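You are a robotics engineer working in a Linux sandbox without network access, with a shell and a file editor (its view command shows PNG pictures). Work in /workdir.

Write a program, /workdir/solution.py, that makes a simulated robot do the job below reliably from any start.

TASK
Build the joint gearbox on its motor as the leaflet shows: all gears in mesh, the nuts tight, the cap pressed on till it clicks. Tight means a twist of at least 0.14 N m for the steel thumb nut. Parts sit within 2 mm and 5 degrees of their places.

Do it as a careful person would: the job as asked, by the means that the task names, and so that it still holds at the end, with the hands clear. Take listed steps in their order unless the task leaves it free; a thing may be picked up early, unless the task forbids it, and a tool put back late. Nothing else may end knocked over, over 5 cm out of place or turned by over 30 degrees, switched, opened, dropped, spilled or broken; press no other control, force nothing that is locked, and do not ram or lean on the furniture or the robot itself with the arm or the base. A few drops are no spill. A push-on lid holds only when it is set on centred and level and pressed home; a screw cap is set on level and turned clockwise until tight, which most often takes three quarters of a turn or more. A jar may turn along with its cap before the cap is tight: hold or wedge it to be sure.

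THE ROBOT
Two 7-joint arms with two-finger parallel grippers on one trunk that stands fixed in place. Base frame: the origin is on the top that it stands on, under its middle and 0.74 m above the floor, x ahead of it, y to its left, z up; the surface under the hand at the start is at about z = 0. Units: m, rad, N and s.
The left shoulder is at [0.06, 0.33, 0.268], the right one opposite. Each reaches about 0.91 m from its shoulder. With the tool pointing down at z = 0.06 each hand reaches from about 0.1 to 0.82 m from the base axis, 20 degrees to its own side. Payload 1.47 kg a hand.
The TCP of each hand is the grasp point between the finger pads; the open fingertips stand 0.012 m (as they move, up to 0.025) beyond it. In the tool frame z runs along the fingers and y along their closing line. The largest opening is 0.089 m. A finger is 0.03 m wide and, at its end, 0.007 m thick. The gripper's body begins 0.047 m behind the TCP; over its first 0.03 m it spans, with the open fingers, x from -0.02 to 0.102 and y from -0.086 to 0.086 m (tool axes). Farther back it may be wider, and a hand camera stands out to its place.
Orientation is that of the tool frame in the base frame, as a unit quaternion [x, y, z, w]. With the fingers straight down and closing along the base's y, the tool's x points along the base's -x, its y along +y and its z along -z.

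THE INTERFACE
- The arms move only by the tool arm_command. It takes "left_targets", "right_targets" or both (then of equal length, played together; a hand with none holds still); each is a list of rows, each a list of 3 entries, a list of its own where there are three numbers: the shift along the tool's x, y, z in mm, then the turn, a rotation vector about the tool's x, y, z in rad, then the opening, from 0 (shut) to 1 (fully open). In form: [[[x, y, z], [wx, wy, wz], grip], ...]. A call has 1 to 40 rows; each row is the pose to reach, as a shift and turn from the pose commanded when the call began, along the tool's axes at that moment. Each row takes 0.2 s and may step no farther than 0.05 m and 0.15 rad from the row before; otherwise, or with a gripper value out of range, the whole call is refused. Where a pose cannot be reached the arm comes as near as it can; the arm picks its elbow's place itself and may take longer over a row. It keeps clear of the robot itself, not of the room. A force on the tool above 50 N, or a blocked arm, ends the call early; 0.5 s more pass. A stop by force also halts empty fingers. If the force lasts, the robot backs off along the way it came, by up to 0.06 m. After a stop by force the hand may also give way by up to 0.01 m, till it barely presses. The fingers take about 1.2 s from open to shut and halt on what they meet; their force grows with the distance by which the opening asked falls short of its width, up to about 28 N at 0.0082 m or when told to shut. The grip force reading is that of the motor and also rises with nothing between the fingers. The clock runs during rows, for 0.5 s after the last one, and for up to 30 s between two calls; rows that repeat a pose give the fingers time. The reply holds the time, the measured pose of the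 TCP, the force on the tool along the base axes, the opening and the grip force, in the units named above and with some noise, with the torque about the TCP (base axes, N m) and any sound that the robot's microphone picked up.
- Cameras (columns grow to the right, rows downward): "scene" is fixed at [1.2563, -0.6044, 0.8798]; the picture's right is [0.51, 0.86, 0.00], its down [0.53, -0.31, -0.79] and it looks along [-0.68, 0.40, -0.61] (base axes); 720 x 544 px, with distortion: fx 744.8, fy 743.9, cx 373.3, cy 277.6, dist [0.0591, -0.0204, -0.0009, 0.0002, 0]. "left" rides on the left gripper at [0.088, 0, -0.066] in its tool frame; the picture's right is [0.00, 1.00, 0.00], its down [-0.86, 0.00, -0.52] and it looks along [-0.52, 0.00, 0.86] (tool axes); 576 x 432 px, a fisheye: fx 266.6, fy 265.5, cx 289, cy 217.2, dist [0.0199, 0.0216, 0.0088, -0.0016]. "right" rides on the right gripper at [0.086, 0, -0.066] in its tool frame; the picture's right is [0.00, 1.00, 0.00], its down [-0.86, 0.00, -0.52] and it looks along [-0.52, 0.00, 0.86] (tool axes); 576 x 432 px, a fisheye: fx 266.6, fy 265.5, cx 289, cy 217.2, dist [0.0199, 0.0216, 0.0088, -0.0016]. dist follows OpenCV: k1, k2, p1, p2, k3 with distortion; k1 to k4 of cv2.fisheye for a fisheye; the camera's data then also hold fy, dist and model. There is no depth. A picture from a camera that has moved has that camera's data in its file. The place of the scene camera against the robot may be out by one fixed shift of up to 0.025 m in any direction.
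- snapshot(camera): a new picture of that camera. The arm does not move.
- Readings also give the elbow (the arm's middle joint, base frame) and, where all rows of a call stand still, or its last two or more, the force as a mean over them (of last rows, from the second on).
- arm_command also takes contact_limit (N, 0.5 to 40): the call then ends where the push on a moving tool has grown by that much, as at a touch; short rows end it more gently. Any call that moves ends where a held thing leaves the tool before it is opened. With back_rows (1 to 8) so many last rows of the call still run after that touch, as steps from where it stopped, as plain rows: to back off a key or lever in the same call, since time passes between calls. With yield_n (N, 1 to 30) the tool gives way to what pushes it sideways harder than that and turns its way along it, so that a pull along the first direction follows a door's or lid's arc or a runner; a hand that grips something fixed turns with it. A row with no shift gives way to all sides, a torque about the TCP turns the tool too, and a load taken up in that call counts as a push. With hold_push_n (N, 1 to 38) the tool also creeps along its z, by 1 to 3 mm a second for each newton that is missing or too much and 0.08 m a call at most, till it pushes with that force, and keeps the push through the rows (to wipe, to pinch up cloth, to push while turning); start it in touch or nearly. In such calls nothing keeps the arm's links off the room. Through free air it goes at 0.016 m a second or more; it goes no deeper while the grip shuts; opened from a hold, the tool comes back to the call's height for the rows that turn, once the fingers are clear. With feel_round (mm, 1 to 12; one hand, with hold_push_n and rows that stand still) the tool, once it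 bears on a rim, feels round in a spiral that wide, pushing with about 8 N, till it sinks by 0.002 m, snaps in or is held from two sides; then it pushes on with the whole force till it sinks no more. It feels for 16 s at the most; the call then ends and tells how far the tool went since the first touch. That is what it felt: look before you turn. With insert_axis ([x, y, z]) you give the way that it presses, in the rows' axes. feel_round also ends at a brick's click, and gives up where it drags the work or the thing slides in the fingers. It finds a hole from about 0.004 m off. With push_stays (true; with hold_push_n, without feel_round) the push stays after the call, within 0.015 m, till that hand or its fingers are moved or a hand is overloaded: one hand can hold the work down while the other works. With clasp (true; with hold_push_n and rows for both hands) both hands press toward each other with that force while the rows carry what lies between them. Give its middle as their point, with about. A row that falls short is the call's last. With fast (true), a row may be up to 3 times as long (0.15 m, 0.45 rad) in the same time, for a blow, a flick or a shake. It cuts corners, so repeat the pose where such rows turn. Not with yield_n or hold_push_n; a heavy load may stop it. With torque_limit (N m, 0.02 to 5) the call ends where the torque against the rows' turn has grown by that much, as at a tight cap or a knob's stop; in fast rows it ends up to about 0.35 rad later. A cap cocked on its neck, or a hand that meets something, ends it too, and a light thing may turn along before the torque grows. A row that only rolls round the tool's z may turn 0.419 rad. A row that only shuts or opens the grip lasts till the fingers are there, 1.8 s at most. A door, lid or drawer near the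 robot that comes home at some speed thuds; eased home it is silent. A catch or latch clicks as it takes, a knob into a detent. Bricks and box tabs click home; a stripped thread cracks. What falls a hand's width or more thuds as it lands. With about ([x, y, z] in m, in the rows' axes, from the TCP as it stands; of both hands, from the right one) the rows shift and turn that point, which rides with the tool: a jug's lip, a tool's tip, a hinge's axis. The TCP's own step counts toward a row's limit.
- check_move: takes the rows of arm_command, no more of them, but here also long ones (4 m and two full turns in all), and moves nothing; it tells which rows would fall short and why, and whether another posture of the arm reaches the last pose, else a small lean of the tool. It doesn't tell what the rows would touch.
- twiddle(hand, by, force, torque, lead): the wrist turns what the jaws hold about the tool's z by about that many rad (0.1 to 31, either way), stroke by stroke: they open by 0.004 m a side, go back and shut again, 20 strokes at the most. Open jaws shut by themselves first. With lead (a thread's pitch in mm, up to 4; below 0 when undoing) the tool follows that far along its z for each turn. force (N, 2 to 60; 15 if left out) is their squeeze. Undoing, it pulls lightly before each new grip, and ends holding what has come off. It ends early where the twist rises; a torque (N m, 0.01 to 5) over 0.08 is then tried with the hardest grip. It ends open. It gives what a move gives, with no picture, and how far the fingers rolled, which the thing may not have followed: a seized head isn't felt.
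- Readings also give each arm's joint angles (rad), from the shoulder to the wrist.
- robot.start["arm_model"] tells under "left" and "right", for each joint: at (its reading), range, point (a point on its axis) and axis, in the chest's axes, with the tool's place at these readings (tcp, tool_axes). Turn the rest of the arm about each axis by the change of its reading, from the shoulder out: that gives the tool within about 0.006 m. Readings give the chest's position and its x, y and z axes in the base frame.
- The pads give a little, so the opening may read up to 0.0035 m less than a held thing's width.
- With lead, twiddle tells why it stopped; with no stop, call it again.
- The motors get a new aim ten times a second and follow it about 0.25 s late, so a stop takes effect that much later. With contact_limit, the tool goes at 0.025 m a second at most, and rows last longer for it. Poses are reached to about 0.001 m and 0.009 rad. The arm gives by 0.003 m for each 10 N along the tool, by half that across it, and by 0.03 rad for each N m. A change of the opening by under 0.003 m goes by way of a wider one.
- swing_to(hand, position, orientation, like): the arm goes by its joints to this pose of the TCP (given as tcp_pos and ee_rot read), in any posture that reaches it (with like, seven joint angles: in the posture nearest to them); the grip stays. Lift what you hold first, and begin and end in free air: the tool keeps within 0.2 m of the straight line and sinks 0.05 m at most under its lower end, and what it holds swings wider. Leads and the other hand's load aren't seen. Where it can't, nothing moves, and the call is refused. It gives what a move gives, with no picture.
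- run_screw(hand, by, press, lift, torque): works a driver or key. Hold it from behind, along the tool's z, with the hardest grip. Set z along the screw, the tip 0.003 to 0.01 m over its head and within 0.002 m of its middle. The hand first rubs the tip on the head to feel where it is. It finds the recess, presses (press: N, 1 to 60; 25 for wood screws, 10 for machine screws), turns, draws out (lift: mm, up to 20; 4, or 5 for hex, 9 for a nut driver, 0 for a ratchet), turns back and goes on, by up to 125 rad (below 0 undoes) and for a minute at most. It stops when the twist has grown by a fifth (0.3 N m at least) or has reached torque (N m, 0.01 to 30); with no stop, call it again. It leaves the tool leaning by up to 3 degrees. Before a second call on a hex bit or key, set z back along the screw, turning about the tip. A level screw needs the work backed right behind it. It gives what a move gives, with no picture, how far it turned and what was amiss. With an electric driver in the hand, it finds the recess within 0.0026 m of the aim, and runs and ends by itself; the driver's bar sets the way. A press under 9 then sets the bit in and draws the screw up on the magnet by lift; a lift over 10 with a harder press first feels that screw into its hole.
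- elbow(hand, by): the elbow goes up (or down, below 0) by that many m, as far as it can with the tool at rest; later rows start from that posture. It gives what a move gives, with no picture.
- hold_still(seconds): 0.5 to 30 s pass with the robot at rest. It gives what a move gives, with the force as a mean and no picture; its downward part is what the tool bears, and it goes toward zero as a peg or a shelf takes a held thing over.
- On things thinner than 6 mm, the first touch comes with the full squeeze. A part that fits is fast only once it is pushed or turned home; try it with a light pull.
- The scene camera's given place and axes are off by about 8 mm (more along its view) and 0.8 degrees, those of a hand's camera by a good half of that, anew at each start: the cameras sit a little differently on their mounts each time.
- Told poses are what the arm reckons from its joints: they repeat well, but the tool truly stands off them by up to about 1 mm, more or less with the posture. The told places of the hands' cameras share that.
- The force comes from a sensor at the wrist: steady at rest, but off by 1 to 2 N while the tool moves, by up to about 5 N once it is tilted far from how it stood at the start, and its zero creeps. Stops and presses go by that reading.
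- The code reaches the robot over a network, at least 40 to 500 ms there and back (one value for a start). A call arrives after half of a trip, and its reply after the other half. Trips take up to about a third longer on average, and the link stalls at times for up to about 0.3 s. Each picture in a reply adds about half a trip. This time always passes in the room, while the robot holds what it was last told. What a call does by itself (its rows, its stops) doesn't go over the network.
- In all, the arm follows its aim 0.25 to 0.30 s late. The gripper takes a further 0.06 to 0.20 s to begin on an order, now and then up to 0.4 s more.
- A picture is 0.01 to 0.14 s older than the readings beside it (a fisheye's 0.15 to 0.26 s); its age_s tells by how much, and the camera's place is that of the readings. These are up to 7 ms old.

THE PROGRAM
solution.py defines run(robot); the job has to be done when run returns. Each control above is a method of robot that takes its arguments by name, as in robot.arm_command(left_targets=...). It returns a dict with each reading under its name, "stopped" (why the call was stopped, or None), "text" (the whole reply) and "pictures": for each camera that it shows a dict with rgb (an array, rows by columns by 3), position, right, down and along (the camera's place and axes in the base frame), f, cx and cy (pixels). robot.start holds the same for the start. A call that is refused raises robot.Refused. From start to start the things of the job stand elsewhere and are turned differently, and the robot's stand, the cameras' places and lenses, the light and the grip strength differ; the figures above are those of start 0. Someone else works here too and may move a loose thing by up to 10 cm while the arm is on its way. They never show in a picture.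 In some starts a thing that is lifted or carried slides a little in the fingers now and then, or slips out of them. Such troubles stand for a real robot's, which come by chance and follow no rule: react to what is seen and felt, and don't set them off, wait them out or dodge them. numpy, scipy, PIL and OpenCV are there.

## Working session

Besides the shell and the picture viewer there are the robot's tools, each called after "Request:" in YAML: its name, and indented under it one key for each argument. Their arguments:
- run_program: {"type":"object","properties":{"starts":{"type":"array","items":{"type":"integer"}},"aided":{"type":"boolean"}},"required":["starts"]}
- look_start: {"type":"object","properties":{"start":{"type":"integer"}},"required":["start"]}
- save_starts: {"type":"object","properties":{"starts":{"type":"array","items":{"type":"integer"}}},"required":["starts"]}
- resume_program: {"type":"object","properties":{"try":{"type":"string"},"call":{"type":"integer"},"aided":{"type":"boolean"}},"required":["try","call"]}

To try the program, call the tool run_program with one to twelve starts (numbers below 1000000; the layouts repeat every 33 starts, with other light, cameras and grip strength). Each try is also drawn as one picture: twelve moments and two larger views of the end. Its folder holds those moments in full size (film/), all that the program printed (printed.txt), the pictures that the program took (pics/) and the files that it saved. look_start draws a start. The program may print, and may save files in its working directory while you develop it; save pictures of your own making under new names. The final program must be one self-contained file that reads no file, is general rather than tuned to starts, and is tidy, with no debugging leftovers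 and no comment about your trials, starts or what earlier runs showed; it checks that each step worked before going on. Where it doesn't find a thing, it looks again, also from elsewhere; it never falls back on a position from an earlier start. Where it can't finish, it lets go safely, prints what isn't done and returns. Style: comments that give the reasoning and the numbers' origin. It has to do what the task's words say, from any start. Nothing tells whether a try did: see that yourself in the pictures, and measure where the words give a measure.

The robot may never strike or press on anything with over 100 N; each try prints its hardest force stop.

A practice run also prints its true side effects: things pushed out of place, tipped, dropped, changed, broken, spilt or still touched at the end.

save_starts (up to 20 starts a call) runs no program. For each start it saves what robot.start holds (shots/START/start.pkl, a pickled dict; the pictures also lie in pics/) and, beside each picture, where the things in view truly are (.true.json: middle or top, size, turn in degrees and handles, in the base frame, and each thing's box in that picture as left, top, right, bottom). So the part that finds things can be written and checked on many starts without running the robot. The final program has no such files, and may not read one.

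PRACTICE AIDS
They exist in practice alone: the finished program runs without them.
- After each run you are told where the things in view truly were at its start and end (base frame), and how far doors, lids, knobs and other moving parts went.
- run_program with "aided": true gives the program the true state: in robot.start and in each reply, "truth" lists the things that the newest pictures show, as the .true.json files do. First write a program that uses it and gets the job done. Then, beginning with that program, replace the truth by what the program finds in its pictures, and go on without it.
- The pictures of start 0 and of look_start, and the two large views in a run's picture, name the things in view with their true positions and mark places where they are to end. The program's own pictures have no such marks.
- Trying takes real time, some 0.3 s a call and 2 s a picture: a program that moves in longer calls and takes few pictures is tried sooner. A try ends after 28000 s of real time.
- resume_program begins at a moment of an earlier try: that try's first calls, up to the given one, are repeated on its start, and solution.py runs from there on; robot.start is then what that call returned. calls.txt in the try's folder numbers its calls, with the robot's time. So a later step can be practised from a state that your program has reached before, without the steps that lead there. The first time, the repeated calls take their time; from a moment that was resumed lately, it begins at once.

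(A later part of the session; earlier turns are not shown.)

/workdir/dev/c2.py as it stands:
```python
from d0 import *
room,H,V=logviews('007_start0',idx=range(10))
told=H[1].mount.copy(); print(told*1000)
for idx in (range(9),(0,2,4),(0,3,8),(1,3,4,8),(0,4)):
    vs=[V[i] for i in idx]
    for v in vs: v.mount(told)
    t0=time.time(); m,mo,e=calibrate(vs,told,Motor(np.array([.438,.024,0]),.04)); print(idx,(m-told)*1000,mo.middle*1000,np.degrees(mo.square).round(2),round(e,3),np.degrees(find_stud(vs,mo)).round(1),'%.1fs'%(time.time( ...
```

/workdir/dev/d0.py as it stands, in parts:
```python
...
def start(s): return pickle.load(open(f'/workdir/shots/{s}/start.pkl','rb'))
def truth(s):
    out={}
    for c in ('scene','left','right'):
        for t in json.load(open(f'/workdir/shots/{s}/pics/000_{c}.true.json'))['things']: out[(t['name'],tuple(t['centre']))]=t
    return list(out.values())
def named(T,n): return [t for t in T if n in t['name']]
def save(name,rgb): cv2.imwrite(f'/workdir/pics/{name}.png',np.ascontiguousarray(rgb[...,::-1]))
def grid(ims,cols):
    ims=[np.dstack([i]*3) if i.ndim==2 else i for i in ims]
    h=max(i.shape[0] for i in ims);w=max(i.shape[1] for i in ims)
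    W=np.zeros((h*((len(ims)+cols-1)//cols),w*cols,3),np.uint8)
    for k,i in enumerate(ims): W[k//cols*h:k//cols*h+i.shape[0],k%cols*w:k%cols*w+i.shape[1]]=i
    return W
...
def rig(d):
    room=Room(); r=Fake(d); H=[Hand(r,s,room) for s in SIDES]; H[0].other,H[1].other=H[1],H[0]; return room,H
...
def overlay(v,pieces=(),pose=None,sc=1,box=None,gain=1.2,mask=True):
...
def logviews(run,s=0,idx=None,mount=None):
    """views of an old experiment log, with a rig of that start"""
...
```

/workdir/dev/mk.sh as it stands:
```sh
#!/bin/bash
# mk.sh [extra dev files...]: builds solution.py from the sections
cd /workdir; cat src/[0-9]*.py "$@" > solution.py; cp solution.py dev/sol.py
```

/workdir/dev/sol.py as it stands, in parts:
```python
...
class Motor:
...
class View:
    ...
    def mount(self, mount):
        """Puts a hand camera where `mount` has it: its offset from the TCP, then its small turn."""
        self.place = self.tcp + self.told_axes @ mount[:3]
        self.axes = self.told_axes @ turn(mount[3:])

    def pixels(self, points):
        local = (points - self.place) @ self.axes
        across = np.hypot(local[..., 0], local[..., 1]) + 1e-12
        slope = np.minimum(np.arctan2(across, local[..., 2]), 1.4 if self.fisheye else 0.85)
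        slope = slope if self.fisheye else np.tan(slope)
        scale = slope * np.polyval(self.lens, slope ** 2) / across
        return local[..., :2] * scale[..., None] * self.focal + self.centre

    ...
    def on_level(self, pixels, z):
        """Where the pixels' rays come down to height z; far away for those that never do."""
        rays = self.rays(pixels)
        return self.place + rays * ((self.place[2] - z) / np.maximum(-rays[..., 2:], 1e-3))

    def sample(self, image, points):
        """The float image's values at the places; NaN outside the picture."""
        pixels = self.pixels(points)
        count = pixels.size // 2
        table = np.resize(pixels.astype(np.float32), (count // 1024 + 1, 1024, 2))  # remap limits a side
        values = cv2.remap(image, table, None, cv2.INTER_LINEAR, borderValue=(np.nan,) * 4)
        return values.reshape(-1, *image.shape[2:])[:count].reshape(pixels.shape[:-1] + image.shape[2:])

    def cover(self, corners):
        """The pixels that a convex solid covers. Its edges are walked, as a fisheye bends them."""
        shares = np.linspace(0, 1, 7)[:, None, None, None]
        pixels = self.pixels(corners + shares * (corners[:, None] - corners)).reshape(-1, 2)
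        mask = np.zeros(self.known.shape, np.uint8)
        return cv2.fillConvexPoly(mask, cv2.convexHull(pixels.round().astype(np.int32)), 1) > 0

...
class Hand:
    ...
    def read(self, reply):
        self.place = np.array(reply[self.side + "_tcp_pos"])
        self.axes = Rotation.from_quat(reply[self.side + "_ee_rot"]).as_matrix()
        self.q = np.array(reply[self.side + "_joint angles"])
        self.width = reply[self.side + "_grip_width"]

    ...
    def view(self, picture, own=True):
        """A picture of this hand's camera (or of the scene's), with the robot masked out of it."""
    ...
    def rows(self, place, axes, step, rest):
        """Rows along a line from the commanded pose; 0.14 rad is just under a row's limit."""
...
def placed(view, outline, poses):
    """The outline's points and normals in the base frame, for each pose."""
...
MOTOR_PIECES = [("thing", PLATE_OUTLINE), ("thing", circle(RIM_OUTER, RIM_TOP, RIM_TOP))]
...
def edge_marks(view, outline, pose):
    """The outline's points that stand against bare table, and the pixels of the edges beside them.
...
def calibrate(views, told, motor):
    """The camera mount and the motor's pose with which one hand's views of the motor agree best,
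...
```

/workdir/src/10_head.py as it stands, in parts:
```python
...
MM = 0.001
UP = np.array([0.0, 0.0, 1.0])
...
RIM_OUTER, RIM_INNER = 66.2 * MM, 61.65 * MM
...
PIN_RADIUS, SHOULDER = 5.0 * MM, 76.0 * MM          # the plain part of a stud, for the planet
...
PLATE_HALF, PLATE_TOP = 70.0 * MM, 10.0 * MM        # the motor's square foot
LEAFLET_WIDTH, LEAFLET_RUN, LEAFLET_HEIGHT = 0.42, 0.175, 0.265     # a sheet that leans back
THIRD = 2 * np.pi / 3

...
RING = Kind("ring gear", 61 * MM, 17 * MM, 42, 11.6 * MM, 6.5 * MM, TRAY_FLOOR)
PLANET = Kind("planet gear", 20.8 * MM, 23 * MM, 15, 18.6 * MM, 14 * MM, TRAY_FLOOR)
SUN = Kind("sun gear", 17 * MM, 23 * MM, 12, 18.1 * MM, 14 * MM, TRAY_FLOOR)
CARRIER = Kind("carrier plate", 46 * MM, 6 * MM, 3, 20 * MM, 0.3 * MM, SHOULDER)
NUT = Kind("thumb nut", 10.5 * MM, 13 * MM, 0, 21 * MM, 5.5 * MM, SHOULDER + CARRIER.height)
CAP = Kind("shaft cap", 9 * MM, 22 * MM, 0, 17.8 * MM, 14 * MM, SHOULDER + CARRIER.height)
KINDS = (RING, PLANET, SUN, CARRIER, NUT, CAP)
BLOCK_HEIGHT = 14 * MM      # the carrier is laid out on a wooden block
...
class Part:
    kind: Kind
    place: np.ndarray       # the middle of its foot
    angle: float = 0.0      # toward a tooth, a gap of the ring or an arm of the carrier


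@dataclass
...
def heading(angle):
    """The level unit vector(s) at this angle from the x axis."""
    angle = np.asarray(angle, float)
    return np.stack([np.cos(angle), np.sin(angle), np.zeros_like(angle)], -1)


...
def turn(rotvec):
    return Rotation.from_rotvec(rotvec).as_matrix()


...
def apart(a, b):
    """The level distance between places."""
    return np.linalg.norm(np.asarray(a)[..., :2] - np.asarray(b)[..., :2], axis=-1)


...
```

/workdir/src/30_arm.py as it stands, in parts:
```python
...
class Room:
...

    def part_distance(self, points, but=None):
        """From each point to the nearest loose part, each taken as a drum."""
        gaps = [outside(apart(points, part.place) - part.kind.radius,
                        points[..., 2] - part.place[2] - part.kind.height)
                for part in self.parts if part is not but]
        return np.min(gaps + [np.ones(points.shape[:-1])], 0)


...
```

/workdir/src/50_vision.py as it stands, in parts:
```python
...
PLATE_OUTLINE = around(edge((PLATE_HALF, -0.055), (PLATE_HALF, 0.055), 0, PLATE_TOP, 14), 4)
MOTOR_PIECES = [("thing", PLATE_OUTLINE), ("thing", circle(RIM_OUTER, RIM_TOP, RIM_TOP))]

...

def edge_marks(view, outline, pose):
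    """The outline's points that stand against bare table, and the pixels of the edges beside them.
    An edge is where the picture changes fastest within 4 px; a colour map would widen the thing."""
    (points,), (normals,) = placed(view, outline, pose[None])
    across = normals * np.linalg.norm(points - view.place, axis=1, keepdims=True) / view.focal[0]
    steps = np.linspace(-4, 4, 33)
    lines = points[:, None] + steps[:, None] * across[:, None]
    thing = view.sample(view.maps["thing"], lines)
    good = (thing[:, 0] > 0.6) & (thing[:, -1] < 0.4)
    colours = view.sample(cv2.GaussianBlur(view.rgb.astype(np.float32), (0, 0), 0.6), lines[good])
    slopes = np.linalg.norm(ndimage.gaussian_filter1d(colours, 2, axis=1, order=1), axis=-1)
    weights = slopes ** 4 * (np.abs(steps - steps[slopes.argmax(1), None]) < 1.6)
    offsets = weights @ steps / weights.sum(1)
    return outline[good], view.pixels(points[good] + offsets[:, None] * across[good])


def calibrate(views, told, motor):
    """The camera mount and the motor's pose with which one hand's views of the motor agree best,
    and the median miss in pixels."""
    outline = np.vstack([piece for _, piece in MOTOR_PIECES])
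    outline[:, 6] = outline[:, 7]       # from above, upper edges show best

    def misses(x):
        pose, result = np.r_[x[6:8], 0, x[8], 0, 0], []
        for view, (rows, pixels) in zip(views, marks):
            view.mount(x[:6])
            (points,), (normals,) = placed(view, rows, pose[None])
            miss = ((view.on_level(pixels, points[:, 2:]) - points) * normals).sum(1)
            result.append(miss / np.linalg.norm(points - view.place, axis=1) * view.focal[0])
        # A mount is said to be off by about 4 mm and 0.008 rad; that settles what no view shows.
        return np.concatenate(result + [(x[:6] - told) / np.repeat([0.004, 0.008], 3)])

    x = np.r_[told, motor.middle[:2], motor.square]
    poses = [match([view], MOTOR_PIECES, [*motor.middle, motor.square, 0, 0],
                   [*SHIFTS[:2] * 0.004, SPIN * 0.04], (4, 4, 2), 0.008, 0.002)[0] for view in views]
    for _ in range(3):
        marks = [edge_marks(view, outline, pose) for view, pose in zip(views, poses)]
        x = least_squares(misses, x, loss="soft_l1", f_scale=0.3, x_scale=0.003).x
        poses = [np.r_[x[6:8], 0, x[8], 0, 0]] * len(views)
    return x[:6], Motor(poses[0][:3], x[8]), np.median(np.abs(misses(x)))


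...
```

```bash
cd /workdir/dev && cat > c3.py <<'EOF'
from d0 import *
room,H,V=logviews('007_start0',idx=range(9))
told=H[1].mount.copy()
m,mo,e=calibrate(V[:5],told,Motor(np.array([.438,.024,0]),.04)); print((m-told)*1000,mo.middle*1000,e)
outline = np.vstack([piece for _, piece in MOTOR_PIECES]); outline[:,6]=outline[:,7]
pose=np.r_[mo.middle,mo.square,0,0]
for v in V:
    v.mount(m); rows,px=edge_marks(v,outline,pose); (p,),(n,)=placed(v,rows,pose[None]); r=((v.on_level(px,p[:,2:])-p)*n).sum(1)*1000
    pl=rows[:,7]<.02
    print(v.tag,'plate',np.round(r[pl],1).tolist()); print('    rim',np.round(r[~pl],1).tolist())
print(named(truth(0),'motor'))
EOF
python c3.py
```

```text
[-3.046  0.254 -0.612  1.63   2.293  1.197] [430.028  30.358   0.   ] 0.24793069681065444
motor_axis plate [2.0, -0.1, 0.2, 0.1, 0.0, -0.4, -0.3, -0.1, -0.2, 0.1, 0.1, 0.1, -0.0, -0.2, -0.0, -0.2, -0.2, -0.2, -0.3, -0.6, -0.4, -0.6, -0.5, 0.0]
    rim [-0.3, -2.9, 0.6, 0.5, 0.3, 0.3, 0.1, -0.1, -0.2, 0.2, -0.1, -0.1, -0.0, -0.2, -0.2, -0.3, -0.3, 1.3, 0.0, 0.0, 0.1, 0.1, 0.2, 0.1, 0.0, 0.1, 0.2, 0.3, 0.0, 0.2, 0.2, -2.5, -2.8, -2.9]
motor_axis plate [0.4, -0.5, 0.2, -0.3, -0.0, 0.0, 0.0, -0.0, 0.2, 0.1, 0.4, -0.3, 0.2, -0.2, -0.1, 0.2, 0.1, -0.2, -0.1, 0.2, 0.2, 0.2, 0.2, 0.1, 0.3, 0.4, 0.4, 0.4, 0.3, -0.4, 2.2]
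    rim [0.0, 0.4, 0.2, 0.3, 0.1, 0.1, 0.1, 0.4, 1.8, 1.1, 1.9, 0.2, 0.3, 0.3, 0.2, 0.4, 0.3, 0.4, -2.8, -2.7, 0.4, -2.8, -2.8, -2.8, 0.3, 0.5, -2.8, -2.8, 0.1]
motor_axis plate [1.4, -0.0, -0.0, 0.0, -0.1, -0.5, -0.4, -0.1, -0.4, 0.2, 0.6, 0.2, 0.3, 0.1, 0.0, 0.0, -0.4, -0.3, -0.6, -0.1, 0.0, 0.1, 0.2, 1.8]
    rim [0.1, 0.1, -0.1, -0.0, -0.1, -0.0, 0.0, -0.0, 0.0, -0.1, 0.2, -0.5, 0.0, -0.3, -0.2, 0.1, -2.3, -0.1, -0.0, -2.9, -2.8, -0.1, 0.4, 0.2, 0.3, 0.2, -2.5, 0.3, 0.4, -0.1, 0.2, -0.1, -0.0]
motor_axis plate [-0.3, -0.2, -0.3, -0.4, -0.3, -0.4, -0.4, -0.3, -0.2, -0.3, -0.0, -0.2, -0.3, -0.4, -0.1, 0.0, 0.1, 0.3, 0.3, 0.2, 0.2, 0.1, -0.2, -0.3, -0.3, -0.4, -0.3, -0.4, 0.3, -0.2]
    rim [1.5, 0.4, -0.1, -0.2, 0.0, -0.1, -0.1, -0.0, 0.0, -0.1, -0.2, 0.2, -2.8, -0.6, -2.9, -2.9, -2.9, -2.8, -2.8, -2.8, -2.8, -0.2, 0.3, 0.2, 0.3, 0.3, 0.3, 0.6]
motor_axis plate [-0.1, -0.3, 0.1, -0.4, -0.1, -0.2, 0.1, -0.2, 0.1, 0.0, 0.1, -0.1, 0.2, 0.1, 0.1, 0.1, 0.1, 0.3, 0.2, -0.2, -0.2, -0.1, -0.2]
    rim [-0.0, 0.0, -0.0, 0.1, -0.0, -0.0, -0.0, -0.1, -0.0, -0.2, -0.1, -0.0, -0.2, -0.2, 0.0, -0.4, -0.2, 0.1, 0.1, 0.3, 0.2, 0.3, 0.1, 0.3, -0.2, -0.0, 0.3, 0.3, 0.3, 0.1, 0.3, 0.1, 0.4]
motor_top plate [-0.1, -0.0, -0.1, -0.2, -0.1, -0.1, -0.2, -0.4, -0.1, -0.3, 0.0, 0.0, 0.1, -0.0, 0.1, 0.2, 0.4, 0.7, -0.1, -0.3, -0.2]
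    rim [0.6, 1.2, 0.1, 0.1, 0.1, 0.0, 0.0, -0.0, -0.1, -0.0, 0.1, 0.0, -0.3, -0.3, 0.3, -0.4, -0.2, -0.2, -0.3, 0.1, 0.1, 0.1, -0.0, 0.0, 0.0, 0.1, 0.0, 0.1, 0.2, 0.2, 0.4, 0.1, 0.2, 0.2, 0.1, 0.2, 1.2]
motor_top plate [-0.4, -0.6, 2.1, 0.3, -0.4, -0.4]
    rim [-0.1, -0.2, -0.2, -0.2, -0.2, 1.1, -0.4, -0.2, -0.2, -0.2, -0.1, -0.0, 0.1, 0.0, 0.1, 1.7, 0.2, 0.1, -0.1, -0.0, 0.0, 0.1, -0.0, 0.1, -0.0, -0.1, 0.3, -0.0, -0.0, -0.1, -0.2, -0.1]
motor_top plate [-0.1, -1.9, -0.5, -1.1, -0.2, -0.2]
    rim [0.1, -0.0, 0.1, -0.2, 0.1, 0.0, -0.4, -0.4, -0.4, -0.4, -0.6, -0.4, -0.5, -0.5, -0.5, -0.5, -0.7, 0.2, 0.3, 0.3, 0.4, 0.4, 0.4, 0.4, 0.5, 0.5, 1.0, 0.4, 0.1, -0.0, 0.0]
motor_top plate [-0.0, -0.1, -0.1, 2.6, 3.2, -0.9, -0.4, -0.5, -0.2, -0.1, -0.1, -2.6, -0.6, -0.4, -0.6, -0.7, -0.8, -1.2, -3.2, -3.5, -0.3, -0.4, -0.0, -0.5, -0.6, -0.7, 1.9, 2.5, -0.3, -0.3, -0.4]
    rim [-0.1, 0.0, -0.1, -0.2, 0.1, 0.6, -0.4, -0.2, -0.4, -0.4, -0.3, -0.4, -0.5, 0.5, 0.8, -0.3, -0.2, 1.8, 1.8, -0.2, 0.1, -0.1, -0.0, 0.1, 0.1, 0.2, 2.0, 1.6, -0.0, -0.1, 0.2]
[{'name': 'joint motor', 'centre': [0.43, 0.03, 0.047], 'size': [0.14, 0.14, 0.094], 'yaw': 0.0, 'tilt': 0, 'foot_top_z': [0.0, 0.094], 'box': [415, 122, 516, 222]}]
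```

```bash
cd /workdir && python - <<'EOF'
import re
s=open('src/50_vision.py').read()
a=s.index('def edge_marks'); b=s.index('def calibrate')
s=s[:a]+'''def edge_marks(view, outline, pose):
    """The outline's points that stand against bare table, and the pixels of the edges within 4 px of
    them. The colour maps would widen the thing. Green less the thing's own share of red is zero all
    over it, lit or shaded, and grows in proportion to the table's share of a pixel."""
    (points,), (normals,) = placed(view, outline, pose[None])
    across = normals * np.linalg.norm(points - view.place, axis=1, keepdims=True) / view.focal[0]
    steps = np.linspace(-4, 4, 33)
    lines = points[:, None] + steps[:, None] * across[:, None]
    thing = view.sample(view.maps["thing"], lines)
    good = (thing[:, 0] > 0.6) & (thing[:, -1] < 0.4)
    red, green = view.sample(view.rgb[..., :2].astype(np.float32) + 1, lines[good]).T
    table = green - red * green[:10].sum(0) / red[:10].sum(0)
    weights = np.maximum(ndimage.gaussian_filter1d(table, 3, axis=0, order=1), 1e-3) ** 4
    offsets = steps @ weights / weights.sum(0)
    return outline[good], view.pixels(points[good] + offsets[:, None] * across[good])


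'''+s[b:]
open('src/50_vision.py','w').write(s)
EOF
dev/mk.sh && cd dev && python c3.py && python c2.py
```

```text
[-1.661 -1.298 -0.793 -4.105 -3.8   -0.948] [430.293  30.314   0.   ] 0.2884724335169929
motor_axis plate [1.9, 0.4, 0.2, 0.2, 0.7, -0.5, -0.5, -0.5, -0.5, -0.4, -0.5, -0.5, -0.3, -0.3, -0.1, -0.3, -0.5, -0.3, -0.3, 0.2, 0.3, 0.2, 0.2, 0.5]
    rim [-0.8, -0.1, -0.1, -0.2, -0.4, -0.3, -0.4, -0.5, -0.2, -0.2, 0.1, -0.5, -0.4, 0.0, 0.2, 0.4, 0.3, 0.5, 0.1, -0.0, -0.0, -0.0, 0.0, 0.0, -0.1, 0.1, 0.1, -0.1, -0.0, -0.1, -0.3, 0.2, 0.3, -0.2]
motor_axis plate [0.1, 0.5, -0.5, 0.3, -0.6, 0.6, -0.3, 0.3, -0.2, 1.1, 0.1, 0.3, -0.2, -0.1, 0.8, 0.4, 0.0, 0.3, -0.1, -0.3, -0.2, -0.1, -0.1, -0.1, -0.3, -0.3, -0.3, 0.1, -0.2, 0.3]
    rim [-0.2, -0.2, -0.3, -0.4, -0.2, -0.1, -0.2, 0.2, 1.4, 1.1, 0.1, -0.0, 0.2, 0.1, -0.1, -0.0, -0.2, 0.1, -0.1, 0.1, -0.3, -0.4, 0.2, 1.7, -0.2, -0.3, -0.2, -0.2]
motor_axis plate [1.3, 0.5, 0.3, 0.2, 0.1, -0.6, 0.2, -0.4, 0.0, -0.6, -0.6, -0.8, -0.6, -0.4, -0.4, -0.3, -1.0, -0.0, -0.3, 0.0, -0.6, -0.1, -0.4, 1.9]
    rim [-0.3, -0.1, -0.1, 0.1, 0.2, 0.3, 0.3, 0.0, 0.4, -0.1, 0.1, -0.2, -0.1, -0.0, -0.2, 0.0, -0.2, -0.3, -0.2, -0.0, -0.4, -0.4, -0.2, -0.3, -0.5, -0.2, -0.4, -0.2, -0.2, -0.6, -0.1, -0.3, -0.2]
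motor_axis plate [0.1, 0.6, 0.5, 0.4, 0.0, 0.4, 0.8, 0.6, 0.8, 0.9, 0.7, 0.0, 0.6, 0.4, -0.2, 0.1, 0.4, -0.1, -0.4, -0.1, -0.3, 0.2, -0.6, 0.2, 1.0, 0.8, 1.1, -0.0, 0.3, 2.0, 0.2]
    rim [1.5, 0.5, 0.1, -0.3, 0.3, 0.4, -0.0, 0.1, 0.3, 0.4, -0.1, 0.1, 0.2, 1.0, 0.1, -0.2, 0.2, -0.0, 0.4, -0.1, 0.2, -0.1, 0.2, -0.2, -0.0, 0.1, 0.1, 1.1]
motor_axis plate [-0.1, 0.7, -0.3, 0.3, -0.1, 0.2, -0.3, -0.2, -0.6, -0.6, -0.5, 0.1, -0.2, -0.5, 0.6, 0.8, 0.1, -0.1, 0.2, -0.1, 0.3, 0.2, -0.1]
    rim [0.6, 0.0, 0.1, 0.2, 0.0, 0.1, 0.1, 0.0, -0.1, 0.1, 0.1, 0.0, 0.2, 0.4, -0.1, -0.2, 0.3, 0.0, 0.0, 0.2, 0.0, 0.0, 0.2, 0.0, -0.3, 0.1, 0.1, 0.4, 0.2, 0.4, 0.4, 0.3, 1.0]
motor_top plate [0.7, 0.7, 0.9, 0.6, 0.9, 0.8, 0.2, 0.5, 0.6, 0.5, -0.3, 0.5, 0.8, -0.0, 0.3, 0.6, 0.0, 1.1, 0.1, 0.3, 0.2]
    rim [0.7, 1.4, -0.0, 0.3, -0.1, -0.4, 0.1, -0.4, -0.2, -0.2, -0.2, -0.2, -0.5, -0.2, 0.1, -0.6, -0.3, -0.1, -0.3, -0.4, -0.2, -0.1, -0.3, -0.2, -0.3, 0.0, -0.0, -0.1, 0.1, 0.1, 0.5, 0.1, 0.3, 0.3, 0.3, 0.8]
motor_top plate [0.2, -0.3, 2.0, -0.4, -0.6, 0.0]
    rim [-0.3, -0.1, -0.1, -0.4, -0.3, 0.7, -0.3, -0.4, -0.2, -0.4, -0.4, -0.4, -0.4, -0.4, -0.4, 0.9, -0.1, -0.5, -0.7, -0.7, -0.8, -0.6, -0.6, -0.8, -0.7, -0.7, 0.3, 0.3, -0.2, -0.3, -0.2, -0.3]
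motor_top plate [-0.0, 1.9, -0.2, -0.4, -0.3, -0.2, 1.9, 0.5]
    rim [-0.8, -1.0, -1.0, -0.8, -0.9, 0.1, -0.5, -0.7, -0.9, -0.4, -0.4, -0.4, -0.4, -0.1, -0.2, -0.1, 0.2, 1.4, -0.0, -0.1, -0.0, -0.3, -0.1, -0.3, -0.3, -0.4, -0.5, 0.5, -0.7, -0.8, -0.9, -1.0]
motor_top plate [0.7, 0.9, 0.4, 1.3, 2.5, 0.0, 0.2, 0.3, -0.8, -0.6, 0.1, 2.6, 2.2, -0.4, -0.3, -0.4, -0.7, -0.7, -0.4, 2.0, 1.5, -1.1, -1.1, -1.4, 0.3, 0.7, 0.6, 2.1, 2.3, 1.1, 0.7, 1.3]
    rim [-0.1, 0.1, -0.6, -0.5, 1.2, 0.6, 0.2, -0.5, -0.5, -0.5, -0.6, -0.4, -0.5, 1.0, 1.4, -0.5, -0.1, 0.9, 2.4, 0.4, 0.4, 0.1, 0.2, 0.5, 0.2, 0.3, 2.6, 1.4, 0.8, 0.4, -0.2]
[{'name': 'joint motor', 'centre': [0.43, 0.03, 0.047], 'size': [0.14, 0.14, 0.094], 'yaw': 0.0, 'tilt': 0, 'foot_top_z': [0.0, 0.094], 'box': [415, 122, 516, 222]}]
[  -0.525  -39.815 -101.643    0.       0.       0.   ]
range(0, 9) [-2.28   0.484 -0.329  3.433 -1.485  2.094] [430.3    30.245   0.   ] -0.02 0.312 90.0 0.6s
(0, 2, 4) [-1.786 -1.621 -1.053 -5.324 -3.078 -0.934] [430.299  30.314   0.   ] 0.06 0.285 90.1 0.2s
(0, 3, 8) [-2.245 -0.477 -0.398 -0.466 -1.372  2.682] [430.477  30.329   0.   ] -0.18 0.346 89.8 0.2s
(1, 3, 4, 8) [-2.19   0.362 -0.191  3.269 -2.488  4.402] [430.283  30.38    0.   ] -0.13 0.291 89.9 0.3s
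(0, 4) [-2.334 -1.16  -0.821 -3.12  -0.82  -0.043] [430.303  30.293   0.   ] 0.14 0.277 90.1 0.1s
```

```bash
cd /workdir && python - <<'EOF'
s=open('src/50_vision.py').read()
s=s.replace("(x[:6] - told) / np.repeat([0.004, 0.008], 3)","(x[:6] - told) / np.repeat([0.0025, 0.0045], 3)")
s=s.replace("# A mount is said to be off by about 4 mm and 0.008 rad; that settles what no view shows.","# What no view shows is settled by how far a mount is said to be off along and about each axis.")
s+='''def band(inner, outer):
    """A kernel that averages between two radii on the spotting grid."""
    cells = np.arange(-int(outer / CELL), int(outer / CELL) + 1) * CELL
    radii = np.hypot(*np.meshgrid(cells, cells))
    kernel = ((radii >= inner) & (radii <= outer)).astype(np.float32)
    return kernel / kernel.sum()


def spot(view, room):
    """The loose parts that a view shows, and a test for whether it shows a place at all.

    Each colour map is laid flat on the table, where a part is a patch of its own size with none of
    its colour round it. Kinds with a more telling colour go first and claim their patch."""
    cells = np.arange(-BENCH_HALF, BENCH_HALF, CELL)
    table = room.motor.middle + np.dstack([*np.meshgrid(cells, cells), np.zeros((len(cells),) * 2)]) @ turn(UP * room.motor.square).T
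    blocked = ~view.known | np.any([view.cover(corners) for corners in room.solids()], 0)
    steep = apart(table, view.place) < 1.5 * view.place[2]      # flatter rays smear a part too far
    found = []
    for kind, (inner, outer) in CORES.items():
        level = table + UP * (kind.height / 2 + BLOCK_HEIGHT * (kind is CARRIER))
        flat = view.sample(np.where(blocked, np.float32("nan"), view.maps[kind]), level)
        known = (np.isfinite(flat) & steep).astype(np.float32)
        means = []
        for kernel in (band(inner, outer), band(kind.radius + 0.009, kind.radius + 0.018)):
            total, share = (cv2.filter2D(image, -1, kernel, borderType=cv2.BORDER_CONSTANT)
                            for image in (np.nan_to_num(flat) * known, known))
            means.append(np.where(share > (0.45 if kind is RING or means else 0.8), total / (share + 1e-6), np.nan))
        score = np.nan_to_num(means[0] - means[1]) * (1.5 if kind is CARRIER else 1)    # its arms fill 2/3
        score = cv2.GaussianBlur(score, (0, 0), 1)
        while score.max() > 0.5:
            place = table.reshape(-1, 3)[score.argmax()] + UP * BLOCK_HEIGHT * (kind is CARRIER)
            if all(apart(place, part.place) > part.kind.radius + kind.radius / 2 for part in found):
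                found.append(Part(kind, place, sight=np.linalg.norm(place - view.place)))
                found[-1].score = score.max()
            score[apart(table, place) < 1.8 * kind.radius + 0.005] = 0
    return found


'''
s=s.replace('''MOTOR_PIECES = [''','''CELL = 2.5 * MM         # of the grid on which parts are spotted; about a pixel from half a metre
CORES = {RING: (0.051, 0.061), CARRIER: (0, 0.03), SUN: (0, 0.014), CAP: (0, 0.008), PLANET: (0, 0.019), NUT: (0, 0.009)}
MOTOR_PIECES = [''')
open('src/50_vision.py','w').write(s)
s=open('src/10_head.py').read()
s=s.replace('''    angle: float = 0.0      # toward a tooth, a gap of the ring or an arm of the carrier
''','''    angle: float = 0.0      # toward a tooth, a gap of the ring or an arm of the carrier
    sight: float = 0.0      # from how far it was seen
''')
s=s.replace('''THIRD = 2''','''BENCH_HALF = 0.45                                   # the motor stands in the middle of its bench
THIRD = 2''')
open('src/10_head.py','w').write(s)
s=open('src/30_arm.py').read()
s=s.replace('''    def part_distance(''','''    def solids(self):
        """Corners of convex hulls round the motor's foot, its body and the leaflet, a little large."""
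        foot, back = self.leaflet
        plate = (PLATE_HALF + 0.003) * np.sqrt(2) * heading(self.motor.square + np.pi / 4 + np.arange(4) * np.pi / 2)
        drum = (RIM_OUTER + 0.003) * heading(np.arange(12) * np.pi / 6)
        profile = [(-0.008, 0), (LEAFLET_RUN, LEAFLET_HEIGHT + 0.012), (LEAFLET_RUN + 0.05, 0)]
        sheet = [foot + run * back + z * UP + side * (LEAFLET_WIDTH / 2 + 0.008) * np.cross(UP, back)
                 for run, z in profile for side in (-1, 1)]
        return [self.motor.middle + np.r_[plate, plate + UP * PLATE_TOP],
                self.motor.middle + np.r_[drum, drum + UP * SHOULDER, drum * 0.7 + UP * 0.1], np.array(sheet)]

    def part_distance(''')
open('src/30_arm.py','w').write(s)
EOF
cat >> dev/d0.py <<'EOF'
KN={'ring':RING,'planet':PLANET,'sun':SUN,'carrier':CARRIER,'nut':NUT,'cap':CAP}
def trueparts(T):
    out=[]
    for t in T:
        for n,k in KN.items():
            if n in t['name'] and 'block' not in t['name']: out.append(Part(k,np.array(t['centre'][:2]+[t['foot_top_z'][0]]),np.radians(t['yaw']+(90 if k is CARRIER else 0)))); break
    return out
def trueroom(room,T):
    m=named(T,'motor')[0]; l=named(T,'leaflet')[0]; mc=np.array(m['centre'])*[1,1,0]
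    tb=heading(np.radians(l['yaw']+90)); tf=np.array(l['centre'])*[1,1,0]-tb*.0965
    room.motor=Motor(mc,np.radians(m['yaw']),np.radians(m['yaw']+90)); room.leaflet=(tf,tb); tw=heading(room.motor.stud); room.wall=(tw,mc@tw+.45); room.parts=trueparts(T)
EOF
cat > dev/s1.py <<'EOF'
from d0 import *
print([t['name'] for t in truth(0)])
S={k:[] for k in KINDS}; F=[]; miss=[]
for s in range(37):
    d=start(s); T=truth(s); room,H=rig(d); trueroom(room,T)
    for h in H:
        v=h.view(d['pictures'][h.side]); t0=time.time(); P=spot(v,room); dt=time.time()-t0
        for p in P:
            c=[q for q in room.parts if q.kind is p.kind and apart(q.place,p.place)<.025]
            if c: S[p.kind].append((p.score,apart(c[0].place,p.place)*1000))
            else: F.append((s,h.side,p.kind.name,p.place.round(3)[:2].tolist(),round(float(p.score),2),[q.kind.name for q in room.parts if apart(q.place,p.place)<.05]))
        bl=~v.known|np.any([v.cover(c) for c in room.solids()],0)
        for q in room.parts:
            u=v.sample(bl.astype(np.float32),q.place+UP*.01+q.kind.radius*heading(np.arange(8)*.8))
            if (u==0).all() and apart(q.place,v.place)<1.4*v.place[2] and not any(p.kind is q.kind and apart(q.place,p.place)<.025 for p in P): miss.append((s,h.side,q.kind.name,q.place[:2].tolist(),round(apart(q.place,v.place)/v.place[2],2)))
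for k,a in S.items(): a=np.array(a); print(k.name,len(a),'score',np.percentile(a[:,0],[0,10,50,100]),'err',np.percentile(a[:,1],[50,90,100]))
print(dt); print(*F,sep='\n'); print('MISS',*miss,sep='\n')
EOF
dev/mk.sh && cd dev && python s1.py
```

```text
['ring gear', 'planet gear', 'planet gear', 'planet gear', 'sun gear', 'carrier plate', 'steel thumb nut', 'steel thumb nut', 'steel thumb nut', 'shaft cap', 'joint motor', 'gearbox leaflet', 'round wooden block']
ring gear 58 score [0.564 0.798 0.884 0.943] err [ 5.499  9.37  17.103]
planet gear 138 score [0.595 0.816 0.883 0.937] err [ 5.701 13.12  21.024]
sun gear 48 score [0.598 0.879 0.925 0.97 ] err [ 4.879 10.87  19.007]
carrier plate 45 score [0.553 0.822 0.856 1.002] err [ 8.746 15.734 19.138]
thumb nut 132 score [0.572 0.749 0.883 0.954] err [ 5.268 11.999 22.427]
shaft cap 42 score [0.53  0.695 0.838 0.887] err [ 4.812 15.825 18.554]
0.2413487434387207
(0, 'left', 'shaft cap', [0.593, -0.08], 0.63, ['thumb nut'])
(0, 'left', 'shaft cap', [0.215, -0.185], 0.52, ['planet gear'])
(0, 'left', 'shaft cap', [0.69, -0.067], 0.5, ['thumb nut'])
(0, 'left', 'thumb nut', [0.478, -0.397], 0.52, [])
(0, 'left', 'thumb nut', [0.328, -0.397], 0.51, [])
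(0, 'right', 'thumb nut', [0.218, -0.217], 0.88, ['planet gear'])
(1, 'left', 'thumb nut', [0.514, -0.312], 0.8, [])
(1, 'right', 'thumb nut', [0.249, -0.252], 0.82, ['planet gear'])
(2, 'left', 'planet gear', [0.758, -0.02], 0.86, ['carrier plate'])
(2, 'left', 'thumb nut', [0.39, -0.267], 0.51, ['sun gear'])
(2, 'right', 'planet gear', [0.755, -0.07], 0.77, ['carrier plate'])
(2, 'right', 'thumb nut', [0.823, -0.055], 0.78, [])
(3, 'left', 'thumb nut', [0.243, 0.49], 0.82, ['sun gear'])
(3, 'left', 'thumb nut', [0.415, 0.085], 0.59, ['shaft cap'])
(4, 'left', 'shaft cap', [0.63, -0.165], 0.64, ['thumb nut'])
(4, 'left', 'shaft cap', [0.668, -0.192], 0.63, [])
(4, 'left', 'shaft cap', [0.648, -0.177], 0.51, [])
(4, 'left', 'thumb nut', [0.815, 0.055], 0.77, [])
(4, 'left', 'thumb nut', [0.325, -0.412], 0.6, [])
(4, 'left', 'thumb nut', [0.538, -0.412], 0.56, [])
(4, 'left', 'thumb nut', [0.443, -0.412], 0.5, [])
(5, 'left', 'shaft cap', [0.333, 0.542], 0.71, ['planet gear'])
(5, 'left', 'shaft cap', [0.485, 0.53], 0.56, [])
(5, 'left', 'shaft cap', [0.443, 0.542], 0.54, [])
(5, 'left', 'shaft cap', [0.465, 0.537], 0.51, [])
(5, 'left', 'shaft cap', [0.385, 0.542], 0.5, [])
(5, 'left', 'shaft cap', [0.355, 0.542], 0.5, ['planet gear'])
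(5, 'left', 'shaft cap', [0.413, 0.542], 0.5, [])
(5, 'left', 'thumb nut', [-0.025, 0.3], 0.71, [])
(6, 'right', 'shaft cap', [0.733, -0.117], 0.6, ['thumb nut'])
(6, 'right', 'shaft cap', [0.715, -0.132], 0.58, ['thumb nut'])
(6, 'right', 'thumb nut', [0.643, 0.025], 0.79, ['carrier plate'])
(7, 'right', 'planet gear', [0.287, -0.071], 0.55, ['carrier plate'])
(7, 'right', 'thumb nut', [0.25, 0.281], 0.88, ['planet gear'])
(8, 'left', 'shaft cap', [0.298, -0.005], 0.57, ['carrier plate'])
(8, 'left', 'thumb nut', [0.313, -0.028], 0.86, ['carrier plate'])
(8, 'right', 'shaft cap', [0.48, 0.497], 0.52, ['planet gear'])
(9, 'right', 'thumb nut', [0.19, 0.023], 0.83, ['planet gear'])
(9, 'right', 'thumb nut', [0.725, -0.185], 0.58, ['shaft cap'])
(10, 'left', 'shaft cap', [0.605, 0.047], 0.74, ['thumb nut'])
(10, 'left', 'shaft cap', [0.605, 0.413], 0.59, [])
(10, 'left', 'shaft cap', [0.697, 0.057], 0.53, [])
(10, 'left', 'shaft cap', [0.692, 0.413], 0.52, [])
(10, 'left', 'shaft cap', [0.635, 0.413], 0.52, [])
(10, 'left', 'shaft cap', [0.67, 0.413], 0.51, [])
(10, 'left', 'thumb nut', [0.587, 0.412], 0.58, [])
(10, 'left', 'thumb nut', [0.795, 0.413], 0.56, [])
(10, 'left', 'thumb nut', [0.225, 0.412], 0.54, [])
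(10, 'left', 'thumb nut', [0.73, 0.413], 0.54, [])
(10, 'left', 'thumb nut', [0.26, 0.412], 0.53, [])
(10, 'left', 'thumb nut', [0.332, 0.412], 0.53, [])
(10, 'left', 'thumb nut', [0.43, 0.412], 0.53, [])
(10, 'left', 'thumb nut', [0.377, 0.412], 0.53, [])
(10, 'left', 'thumb nut', [0.29, 0.412], 0.52, [])
(10, 'left', 'thumb nut', [0.557, 0.412], 0.52, [])
(10, 'left', 'thumb nut', [0.487, 0.412], 0.52, [])
(10, 'left', 'thumb nut', [0.405, 0.412], 0.52, [])
(10, 'left', 'thumb nut', [0.522, 0.412], 0.51, [])
(10, 'left', 'thumb nut', [0.455, 0.412], 0.51, [])
(10, 'right', 'shaft cap', [0.53, 0.292], 0.61, ['planet gear'])
(10, 'right', 'shaft cap', [0.67, 0.12], 0.6, [])
(10, 'right', 'shaft cap', [0.477, 0.202], 0.56, ['planet gear'])
(10, 'right', 'shaft cap', [0.727, 0.182], 0.55, [])
(11, 'right', 'shaft cap', [0.29, 0.297], 0.51, ['planet gear'])
(12, 'left', 'shaft cap', [0.675, -0.105], 0.64, ['thumb nut', 'shaft cap'])
(12, 'left', 'thumb nut', [0.795, 0.09], 0.73, [])
(13, 'left', 'thumb nut', [0.808, 0.01], 0.75, ['carrier plate'])
(13, 'left', 'thumb nut', [0.295, -0.41], 0.61, [])
(13, 'left', 'thumb nut', [0.598, -0.412], 0.57, [])
(13, 'left', 'thumb nut', [0.403, -0.412], 0.52, [])
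(13, 'left', 'thumb nut', [0.348, -0.412], 0.51, [])
(13, 'left', 'thumb nut', [0.508, -0.412], 0.51, [])
(13, 'left', 'thumb nut', [0.43, -0.412], 0.51, [])
(13, 'left', 'thumb nut', [0.478, -0.412], 0.5, [])
(13, 'left', 'thumb nut', [0.32, -0.412], 0.5, [])
(14, 'left', 'shaft cap', [0.31, -0.02], 0.61, ['carrier plate'])
(14, 'left', 'planet gear', [0.315, -0.04], 0.71, ['carrier plate'])
(14, 'left', 'thumb nut', [0.283, -0.01], 0.7, ['carrier plate'])
(14, 'left', 'thumb nut', [0.82, 0.548], 0.53, [])
(14, 'left', 'thumb nut', [0.82, 0.465], 0.53, [])
(15, 'right', 'shaft cap', [0.483, 0.383], 0.57, ['planet gear'])
(15, 'right', 'thumb nut', [0.41, 0.424], 0.65, ['sun gear'])
(16, 'right', 'thumb nut', [0.353, 0.245], 0.75, ['planet gear'])
(16, 'right', 'thumb nut', [0.403, 0.41], 0.63, ['sun gear'])
(17, 'left', 'thumb nut', [0.388, -0.023], 0.72, [])
(17, 'left', 'thumb nut', [0.818, 0.545], 0.53, [])
(17, 'left', 'thumb nut', [0.818, 0.648], 0.52, [])
(19, 'left', 'planet gear', [0.2, 0.017], 0.68, ['carrier plate'])
(19, 'right', 'shaft cap', [0.38, 0.112], 0.53, ['planet gear'])
(19, 'right', 'shaft cap', [0.385, 0.192], 0.52, ['planet gear'])
(19, 'right', 'thumb nut', [0.785, -0.02], 0.7, ['sun gear'])
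(20, 'left', 'thumb nut', [0.55, -0.305], 0.78, ['thumb nut'])
(20, 'left', 'thumb nut', [0.493, -0.415], 0.67, ['shaft cap'])
(20, 'right', 'shaft cap', [0.583, -0.24], 0.58, [])
(20, 'right', 'thumb nut', [0.553, -0.203], 0.78, [])
(21, 'right', 'thumb nut', [0.327, 0.412], 0.52, [])
(22, 'left', 'thumb nut', [0.183, -0.065], 0.88, ['planet gear'])
(22, 'left', 'thumb nut', [0.833, -0.045], 0.76, [])
(22, 'right', 'thumb nut', [0.825, -0.035], 0.75, [])
(24, 'left', 'thumb nut', [0.175, -0.185], 0.79, ['planet gear'])
(24, 'left', 'thumb nut', [0.805, 0.03], 0.76, ['carrier plate'])
(24, 'left', 'thumb nut', [0.303, -0.412], 0.63, [])
(24, 'left', 'thumb nut', [0.61, -0.412], 0.6, [])
(24, 'left', 'thumb nut', [0.348, -0.412], 0.52, [])
(24, 'left', 'thumb nut', [0.395, -0.412], 0.52, [])
(24, 'left', 'thumb nut', [0.478, -0.412], 0.52, [])
(24, 'left', 'thumb nut', [0.578, -0.412], 0.52, [])
(24, 'left', 'thumb nut', [0.52, -0.412], 0.52, [])
(24, 'left', 'thumb nut', [0.423, -0.412], 0.52, [])
(24, 'left', 'thumb nut', [0.453, -0.412], 0.51, [])
(24, 'left', 'thumb nut', [0.255, 0.47], 0.5, [])
(24, 'right', 'thumb nut', [0.178, -0.185], 0.6, ['planet gear'])
(25, 'right', 'thumb nut', [0.84, -0.038], 0.55, ['planet gear'])
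(27, 'left', 'shaft cap', [0.408, -0.215], 0.54, ['planet gear'])
(27, 'left', 'shaft cap', [0.7, -0.122], 0.53, ['thumb nut'])
(27, 'right', 'shaft cap', [0.683, 0.053], 0.69, [])
(27, 'right', 'shaft cap', [0.715, 0.08], 0.63, [])
(27, 'right', 'shaft cap', [0.7, 0.065], 0.52, [])
(27, 'right', 'thumb nut', [0.2, -0.055], 0.79, ['planet gear'])
(28, 'left', 'thumb nut', [0.748, 0.083], 0.79, ['carrier plate'])
(28, 'left', 'thumb nut', [0.188, -0.142], 0.64, ['planet gear'])
(28, 'left', 'thumb nut', [0.333, -0.412], 0.6, [])
(28, 'left', 'thumb nut', [0.533, -0.412], 0.57, [])
(28, 'left', 'thumb nut', [0.475, -0.412], 0.51, [])
(28, 'left', 'thumb nut', [0.428, -0.412], 0.51, [])
(28, 'left', 'thumb nut', [0.508, -0.412], 0.5, [])
(28, 'right', 'shaft cap', [0.605, -0.067], 0.71, [])
(28, 'right', 'shaft cap', [0.715, -0.072], 0.58, ['planet gear'])
(28, 'right', 'shaft cap', [0.648, -0.072], 0.55, ['planet gear'])
(28, 'right', 'shaft cap', [0.69, -0.072], 0.54, ['planet gear'])
(29, 'left', 'thumb nut', [0.783, 0.003], 0.72, [])
(29, 'right', 'shaft cap', [0.625, -0.065], 0.69, ['planet gear'])
(29, 'right', 'shaft cap', [0.755, -0.065], 0.55, [])
(29, 'right', 'shaft cap', [0.733, -0.07], 0.5, [])
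(30, 'right', 'shaft cap', [0.642, 0.08], 0.5, ['planet gear'])
(31, 'left', 'shaft cap', [0.66, -0.1], 0.69, ['thumb nut'])
(31, 'left', 'shaft cap', [0.778, -0.102], 0.53, ['thumb nut'])
(31, 'left', 'shaft cap', [0.828, -0.117], 0.51, [])
(31, 'left', 'thumb nut', [0.78, 0.103], 0.79, ['carrier plate'])
(31, 'left', 'thumb nut', [0.578, -0.395], 0.53, [])
(31, 'left', 'thumb nut', [0.698, -0.1], 0.51, ['thumb nut'])
(31, 'left', 'thumb nut', [0.403, -0.395], 0.5, [])
(31, 'right', 'thumb nut', [0.515, 0.163], 0.55, ['planet gear'])
(32, 'left', 'thumb nut', [0.773, 0.005], 0.79, [])
(33, 'left', 'shaft cap', [0.215, -0.195], 0.53, ['planet gear'])
(33, 'left', 'thumb nut', [0.333, -0.41], 0.63, [])
(33, 'left', 'thumb nut', [0.508, -0.41], 0.56, [])
(33, 'left', 'thumb nut', [0.358, -0.41], 0.52, [])
(33, 'left', 'thumb nut', [0.43, -0.41], 0.51, [])
(33, 'left', 'thumb nut', [0.4, -0.41], 0.51, [])
(33, 'left', 'thumb nut', [0.473, -0.41], 0.51, [])
(33, 'right', 'shaft cap', [0.648, 0.01], 0.62, [])
(33, 'right', 'shaft cap', [0.758, 0.01], 0.58, [])
(33, 'right', 'shaft cap', [0.73, 0.01], 0.56, [])
(34, 'left', 'thumb nut', [0.523, -0.293], 0.8, ['carrier plate'])
(34, 'right', 'thumb nut', [0.244, -0.615], 0.63, [])
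(34, 'right', 'thumb nut', [0.384, -0.754], 0.56, [])
(34, 'right', 'thumb nut', [0.338, -0.708], 0.53, [])
(34, 'right', 'thumb nut', [0.309, -0.68], 0.52, [])
(34, 'right', 'thumb nut', [0.292, -0.662], 0.52, [])
(34, 'right', 'thumb nut', [0.361, -0.731], 0.52, [])
(34, 'right', 'thumb nut', [0.269, -0.64], 0.52, [])
(35, 'right', 'shaft cap', [0.665, 0.165], 0.68, ['thumb nut'])
(35, 'right', 'thumb nut', [0.818, -0.05], 0.76, [])
(35, 'right', 'thumb nut', [0.34, 0.47], 0.53, [])
(36, 'left', 'thumb nut', [0.24, -0.038], 0.75, ['planet gear'])
MISS
(31, 'left', 'thumb nut', [0.741, -0.099], np.float64(1.18))
```

```bash
cd /workdir && python - <<'EOF'
s=open('src/50_vision.py').read()
s=s.replace("cells = np.arange(-BENCH_HALF, BENCH_HALF, CELL)","cells = np.arange(0.015 - BENCH_HALF, BENCH_HALF - 0.015, CELL)")
s=s.replace("(0.45 if kind is RING or means else 0.8)","(0.45 if kind.radius > 0.03 else 0.85)")
s=s.replace("np.nan_to_num(means[0] - means[1])","np.nan_to_num(means[0] - 1.5 * means[1])")
open('src/50_vision.py','w').write(s)
s=open('dev/s1.py').read()
s=s.replace("F=[]; miss=[]","F=[]; miss=[]; ims=[]")
s=s.replace("            else: F.append(","""            else:
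                u=v.pixels(p.place+UP*.01).round().astype(int); im=np.pad(overlay(v),((40,40),(40,40),(0,0)))[u[1]:u[1]+80,u[0]:u[0]+80]; im=cv2.resize(im,(160,160)); cv2.putText(im,f'{s} {p.kind.name[:9]} {p.score:.2f}',(2,12),0,.42,(255,255,0),1); ims.append(im)
            if not c: F.append(""")
s=s.replace("print(*F,sep='\\n');","print(len(F)); save('s1',grid(ims,10));")
open('dev/s1.py','w').write(s)
EOF
dev/mk.sh && cd dev && python s1.py
```

```text
['ring gear', 'planet gear', 'planet gear', 'planet gear', 'sun gear', 'carrier plate', 'steel thumb nut', 'steel thumb nut', 'steel thumb nut', 'shaft cap', 'joint motor', 'gearbox leaflet', 'round wooden block']
ring gear 57 score [0.563 0.795 0.873 0.939] err [ 5.256  9.452 15.692]
planet gear 118 score [0.531 0.799 0.878 0.936] err [ 5.701 13.12  21.024]
sun gear 43 score [0.814 0.878 0.914 0.962] err [ 5.315 10.085 12.971]
carrier plate 47 score [0.506 0.817 0.856 1.048] err [ 8.746 16.485 21.708]
thumb nut 116 score [0.507 0.742 0.885 0.954] err [ 5.488 12.026 22.427]
shaft cap 35 score [0.53  0.691 0.827 0.88 ] err [ 4.646 13.962 21.29 ]
0.1730189323425293
32
MISS
(10, 'right', 'ring gear', [0.829, -0.099], np.float64(1.4))
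(10, 'right', 'planet gear', [0.548, 0.303], np.float64(1.39))
(13, 'left', 'thumb nut', [0.662, 0.068], np.float64(0.9))
(13, 'left', 'shaft cap', [0.66, -0.057], np.float64(0.99))
(15, 'right', 'planet gear', [0.48, 0.416], np.float64(1.22))
(18, 'right', 'thumb nut', [0.193, -0.25], np.float64(0.52))
(20, 'right', 'thumb nut', [0.548, -0.346], np.float64(1.0))
(22, 'right', 'sun gear', [0.149, 0.105], np.float64(0.74))
(24, 'left', 'thumb nut', [0.686, 0.025], np.float64(1.01))
(27, 'left', 'thumb nut', [0.711, -0.167], np.float64(1.35))
(27, 'left', 'shaft cap', [0.546, 0.005], np.float64(0.67))
(28, 'left', 'planet gear', [0.675, -0.05], np.float64(1.09))
(29, 'left', 'planet gear', [0.646, -0.089], np.float64(1.02))
(30, 'right', 'sun gear', [0.613, -0.012], np.float64(0.97))
(31, 'left', 'thumb nut', [0.741, -0.099], np.float64(1.18))
(32, 'left', 'thumb nut', [0.723, -0.197], np.float64(1.37))
(35, 'right', 'planet gear', [0.547, 0.17], np.float64(0.93))
```

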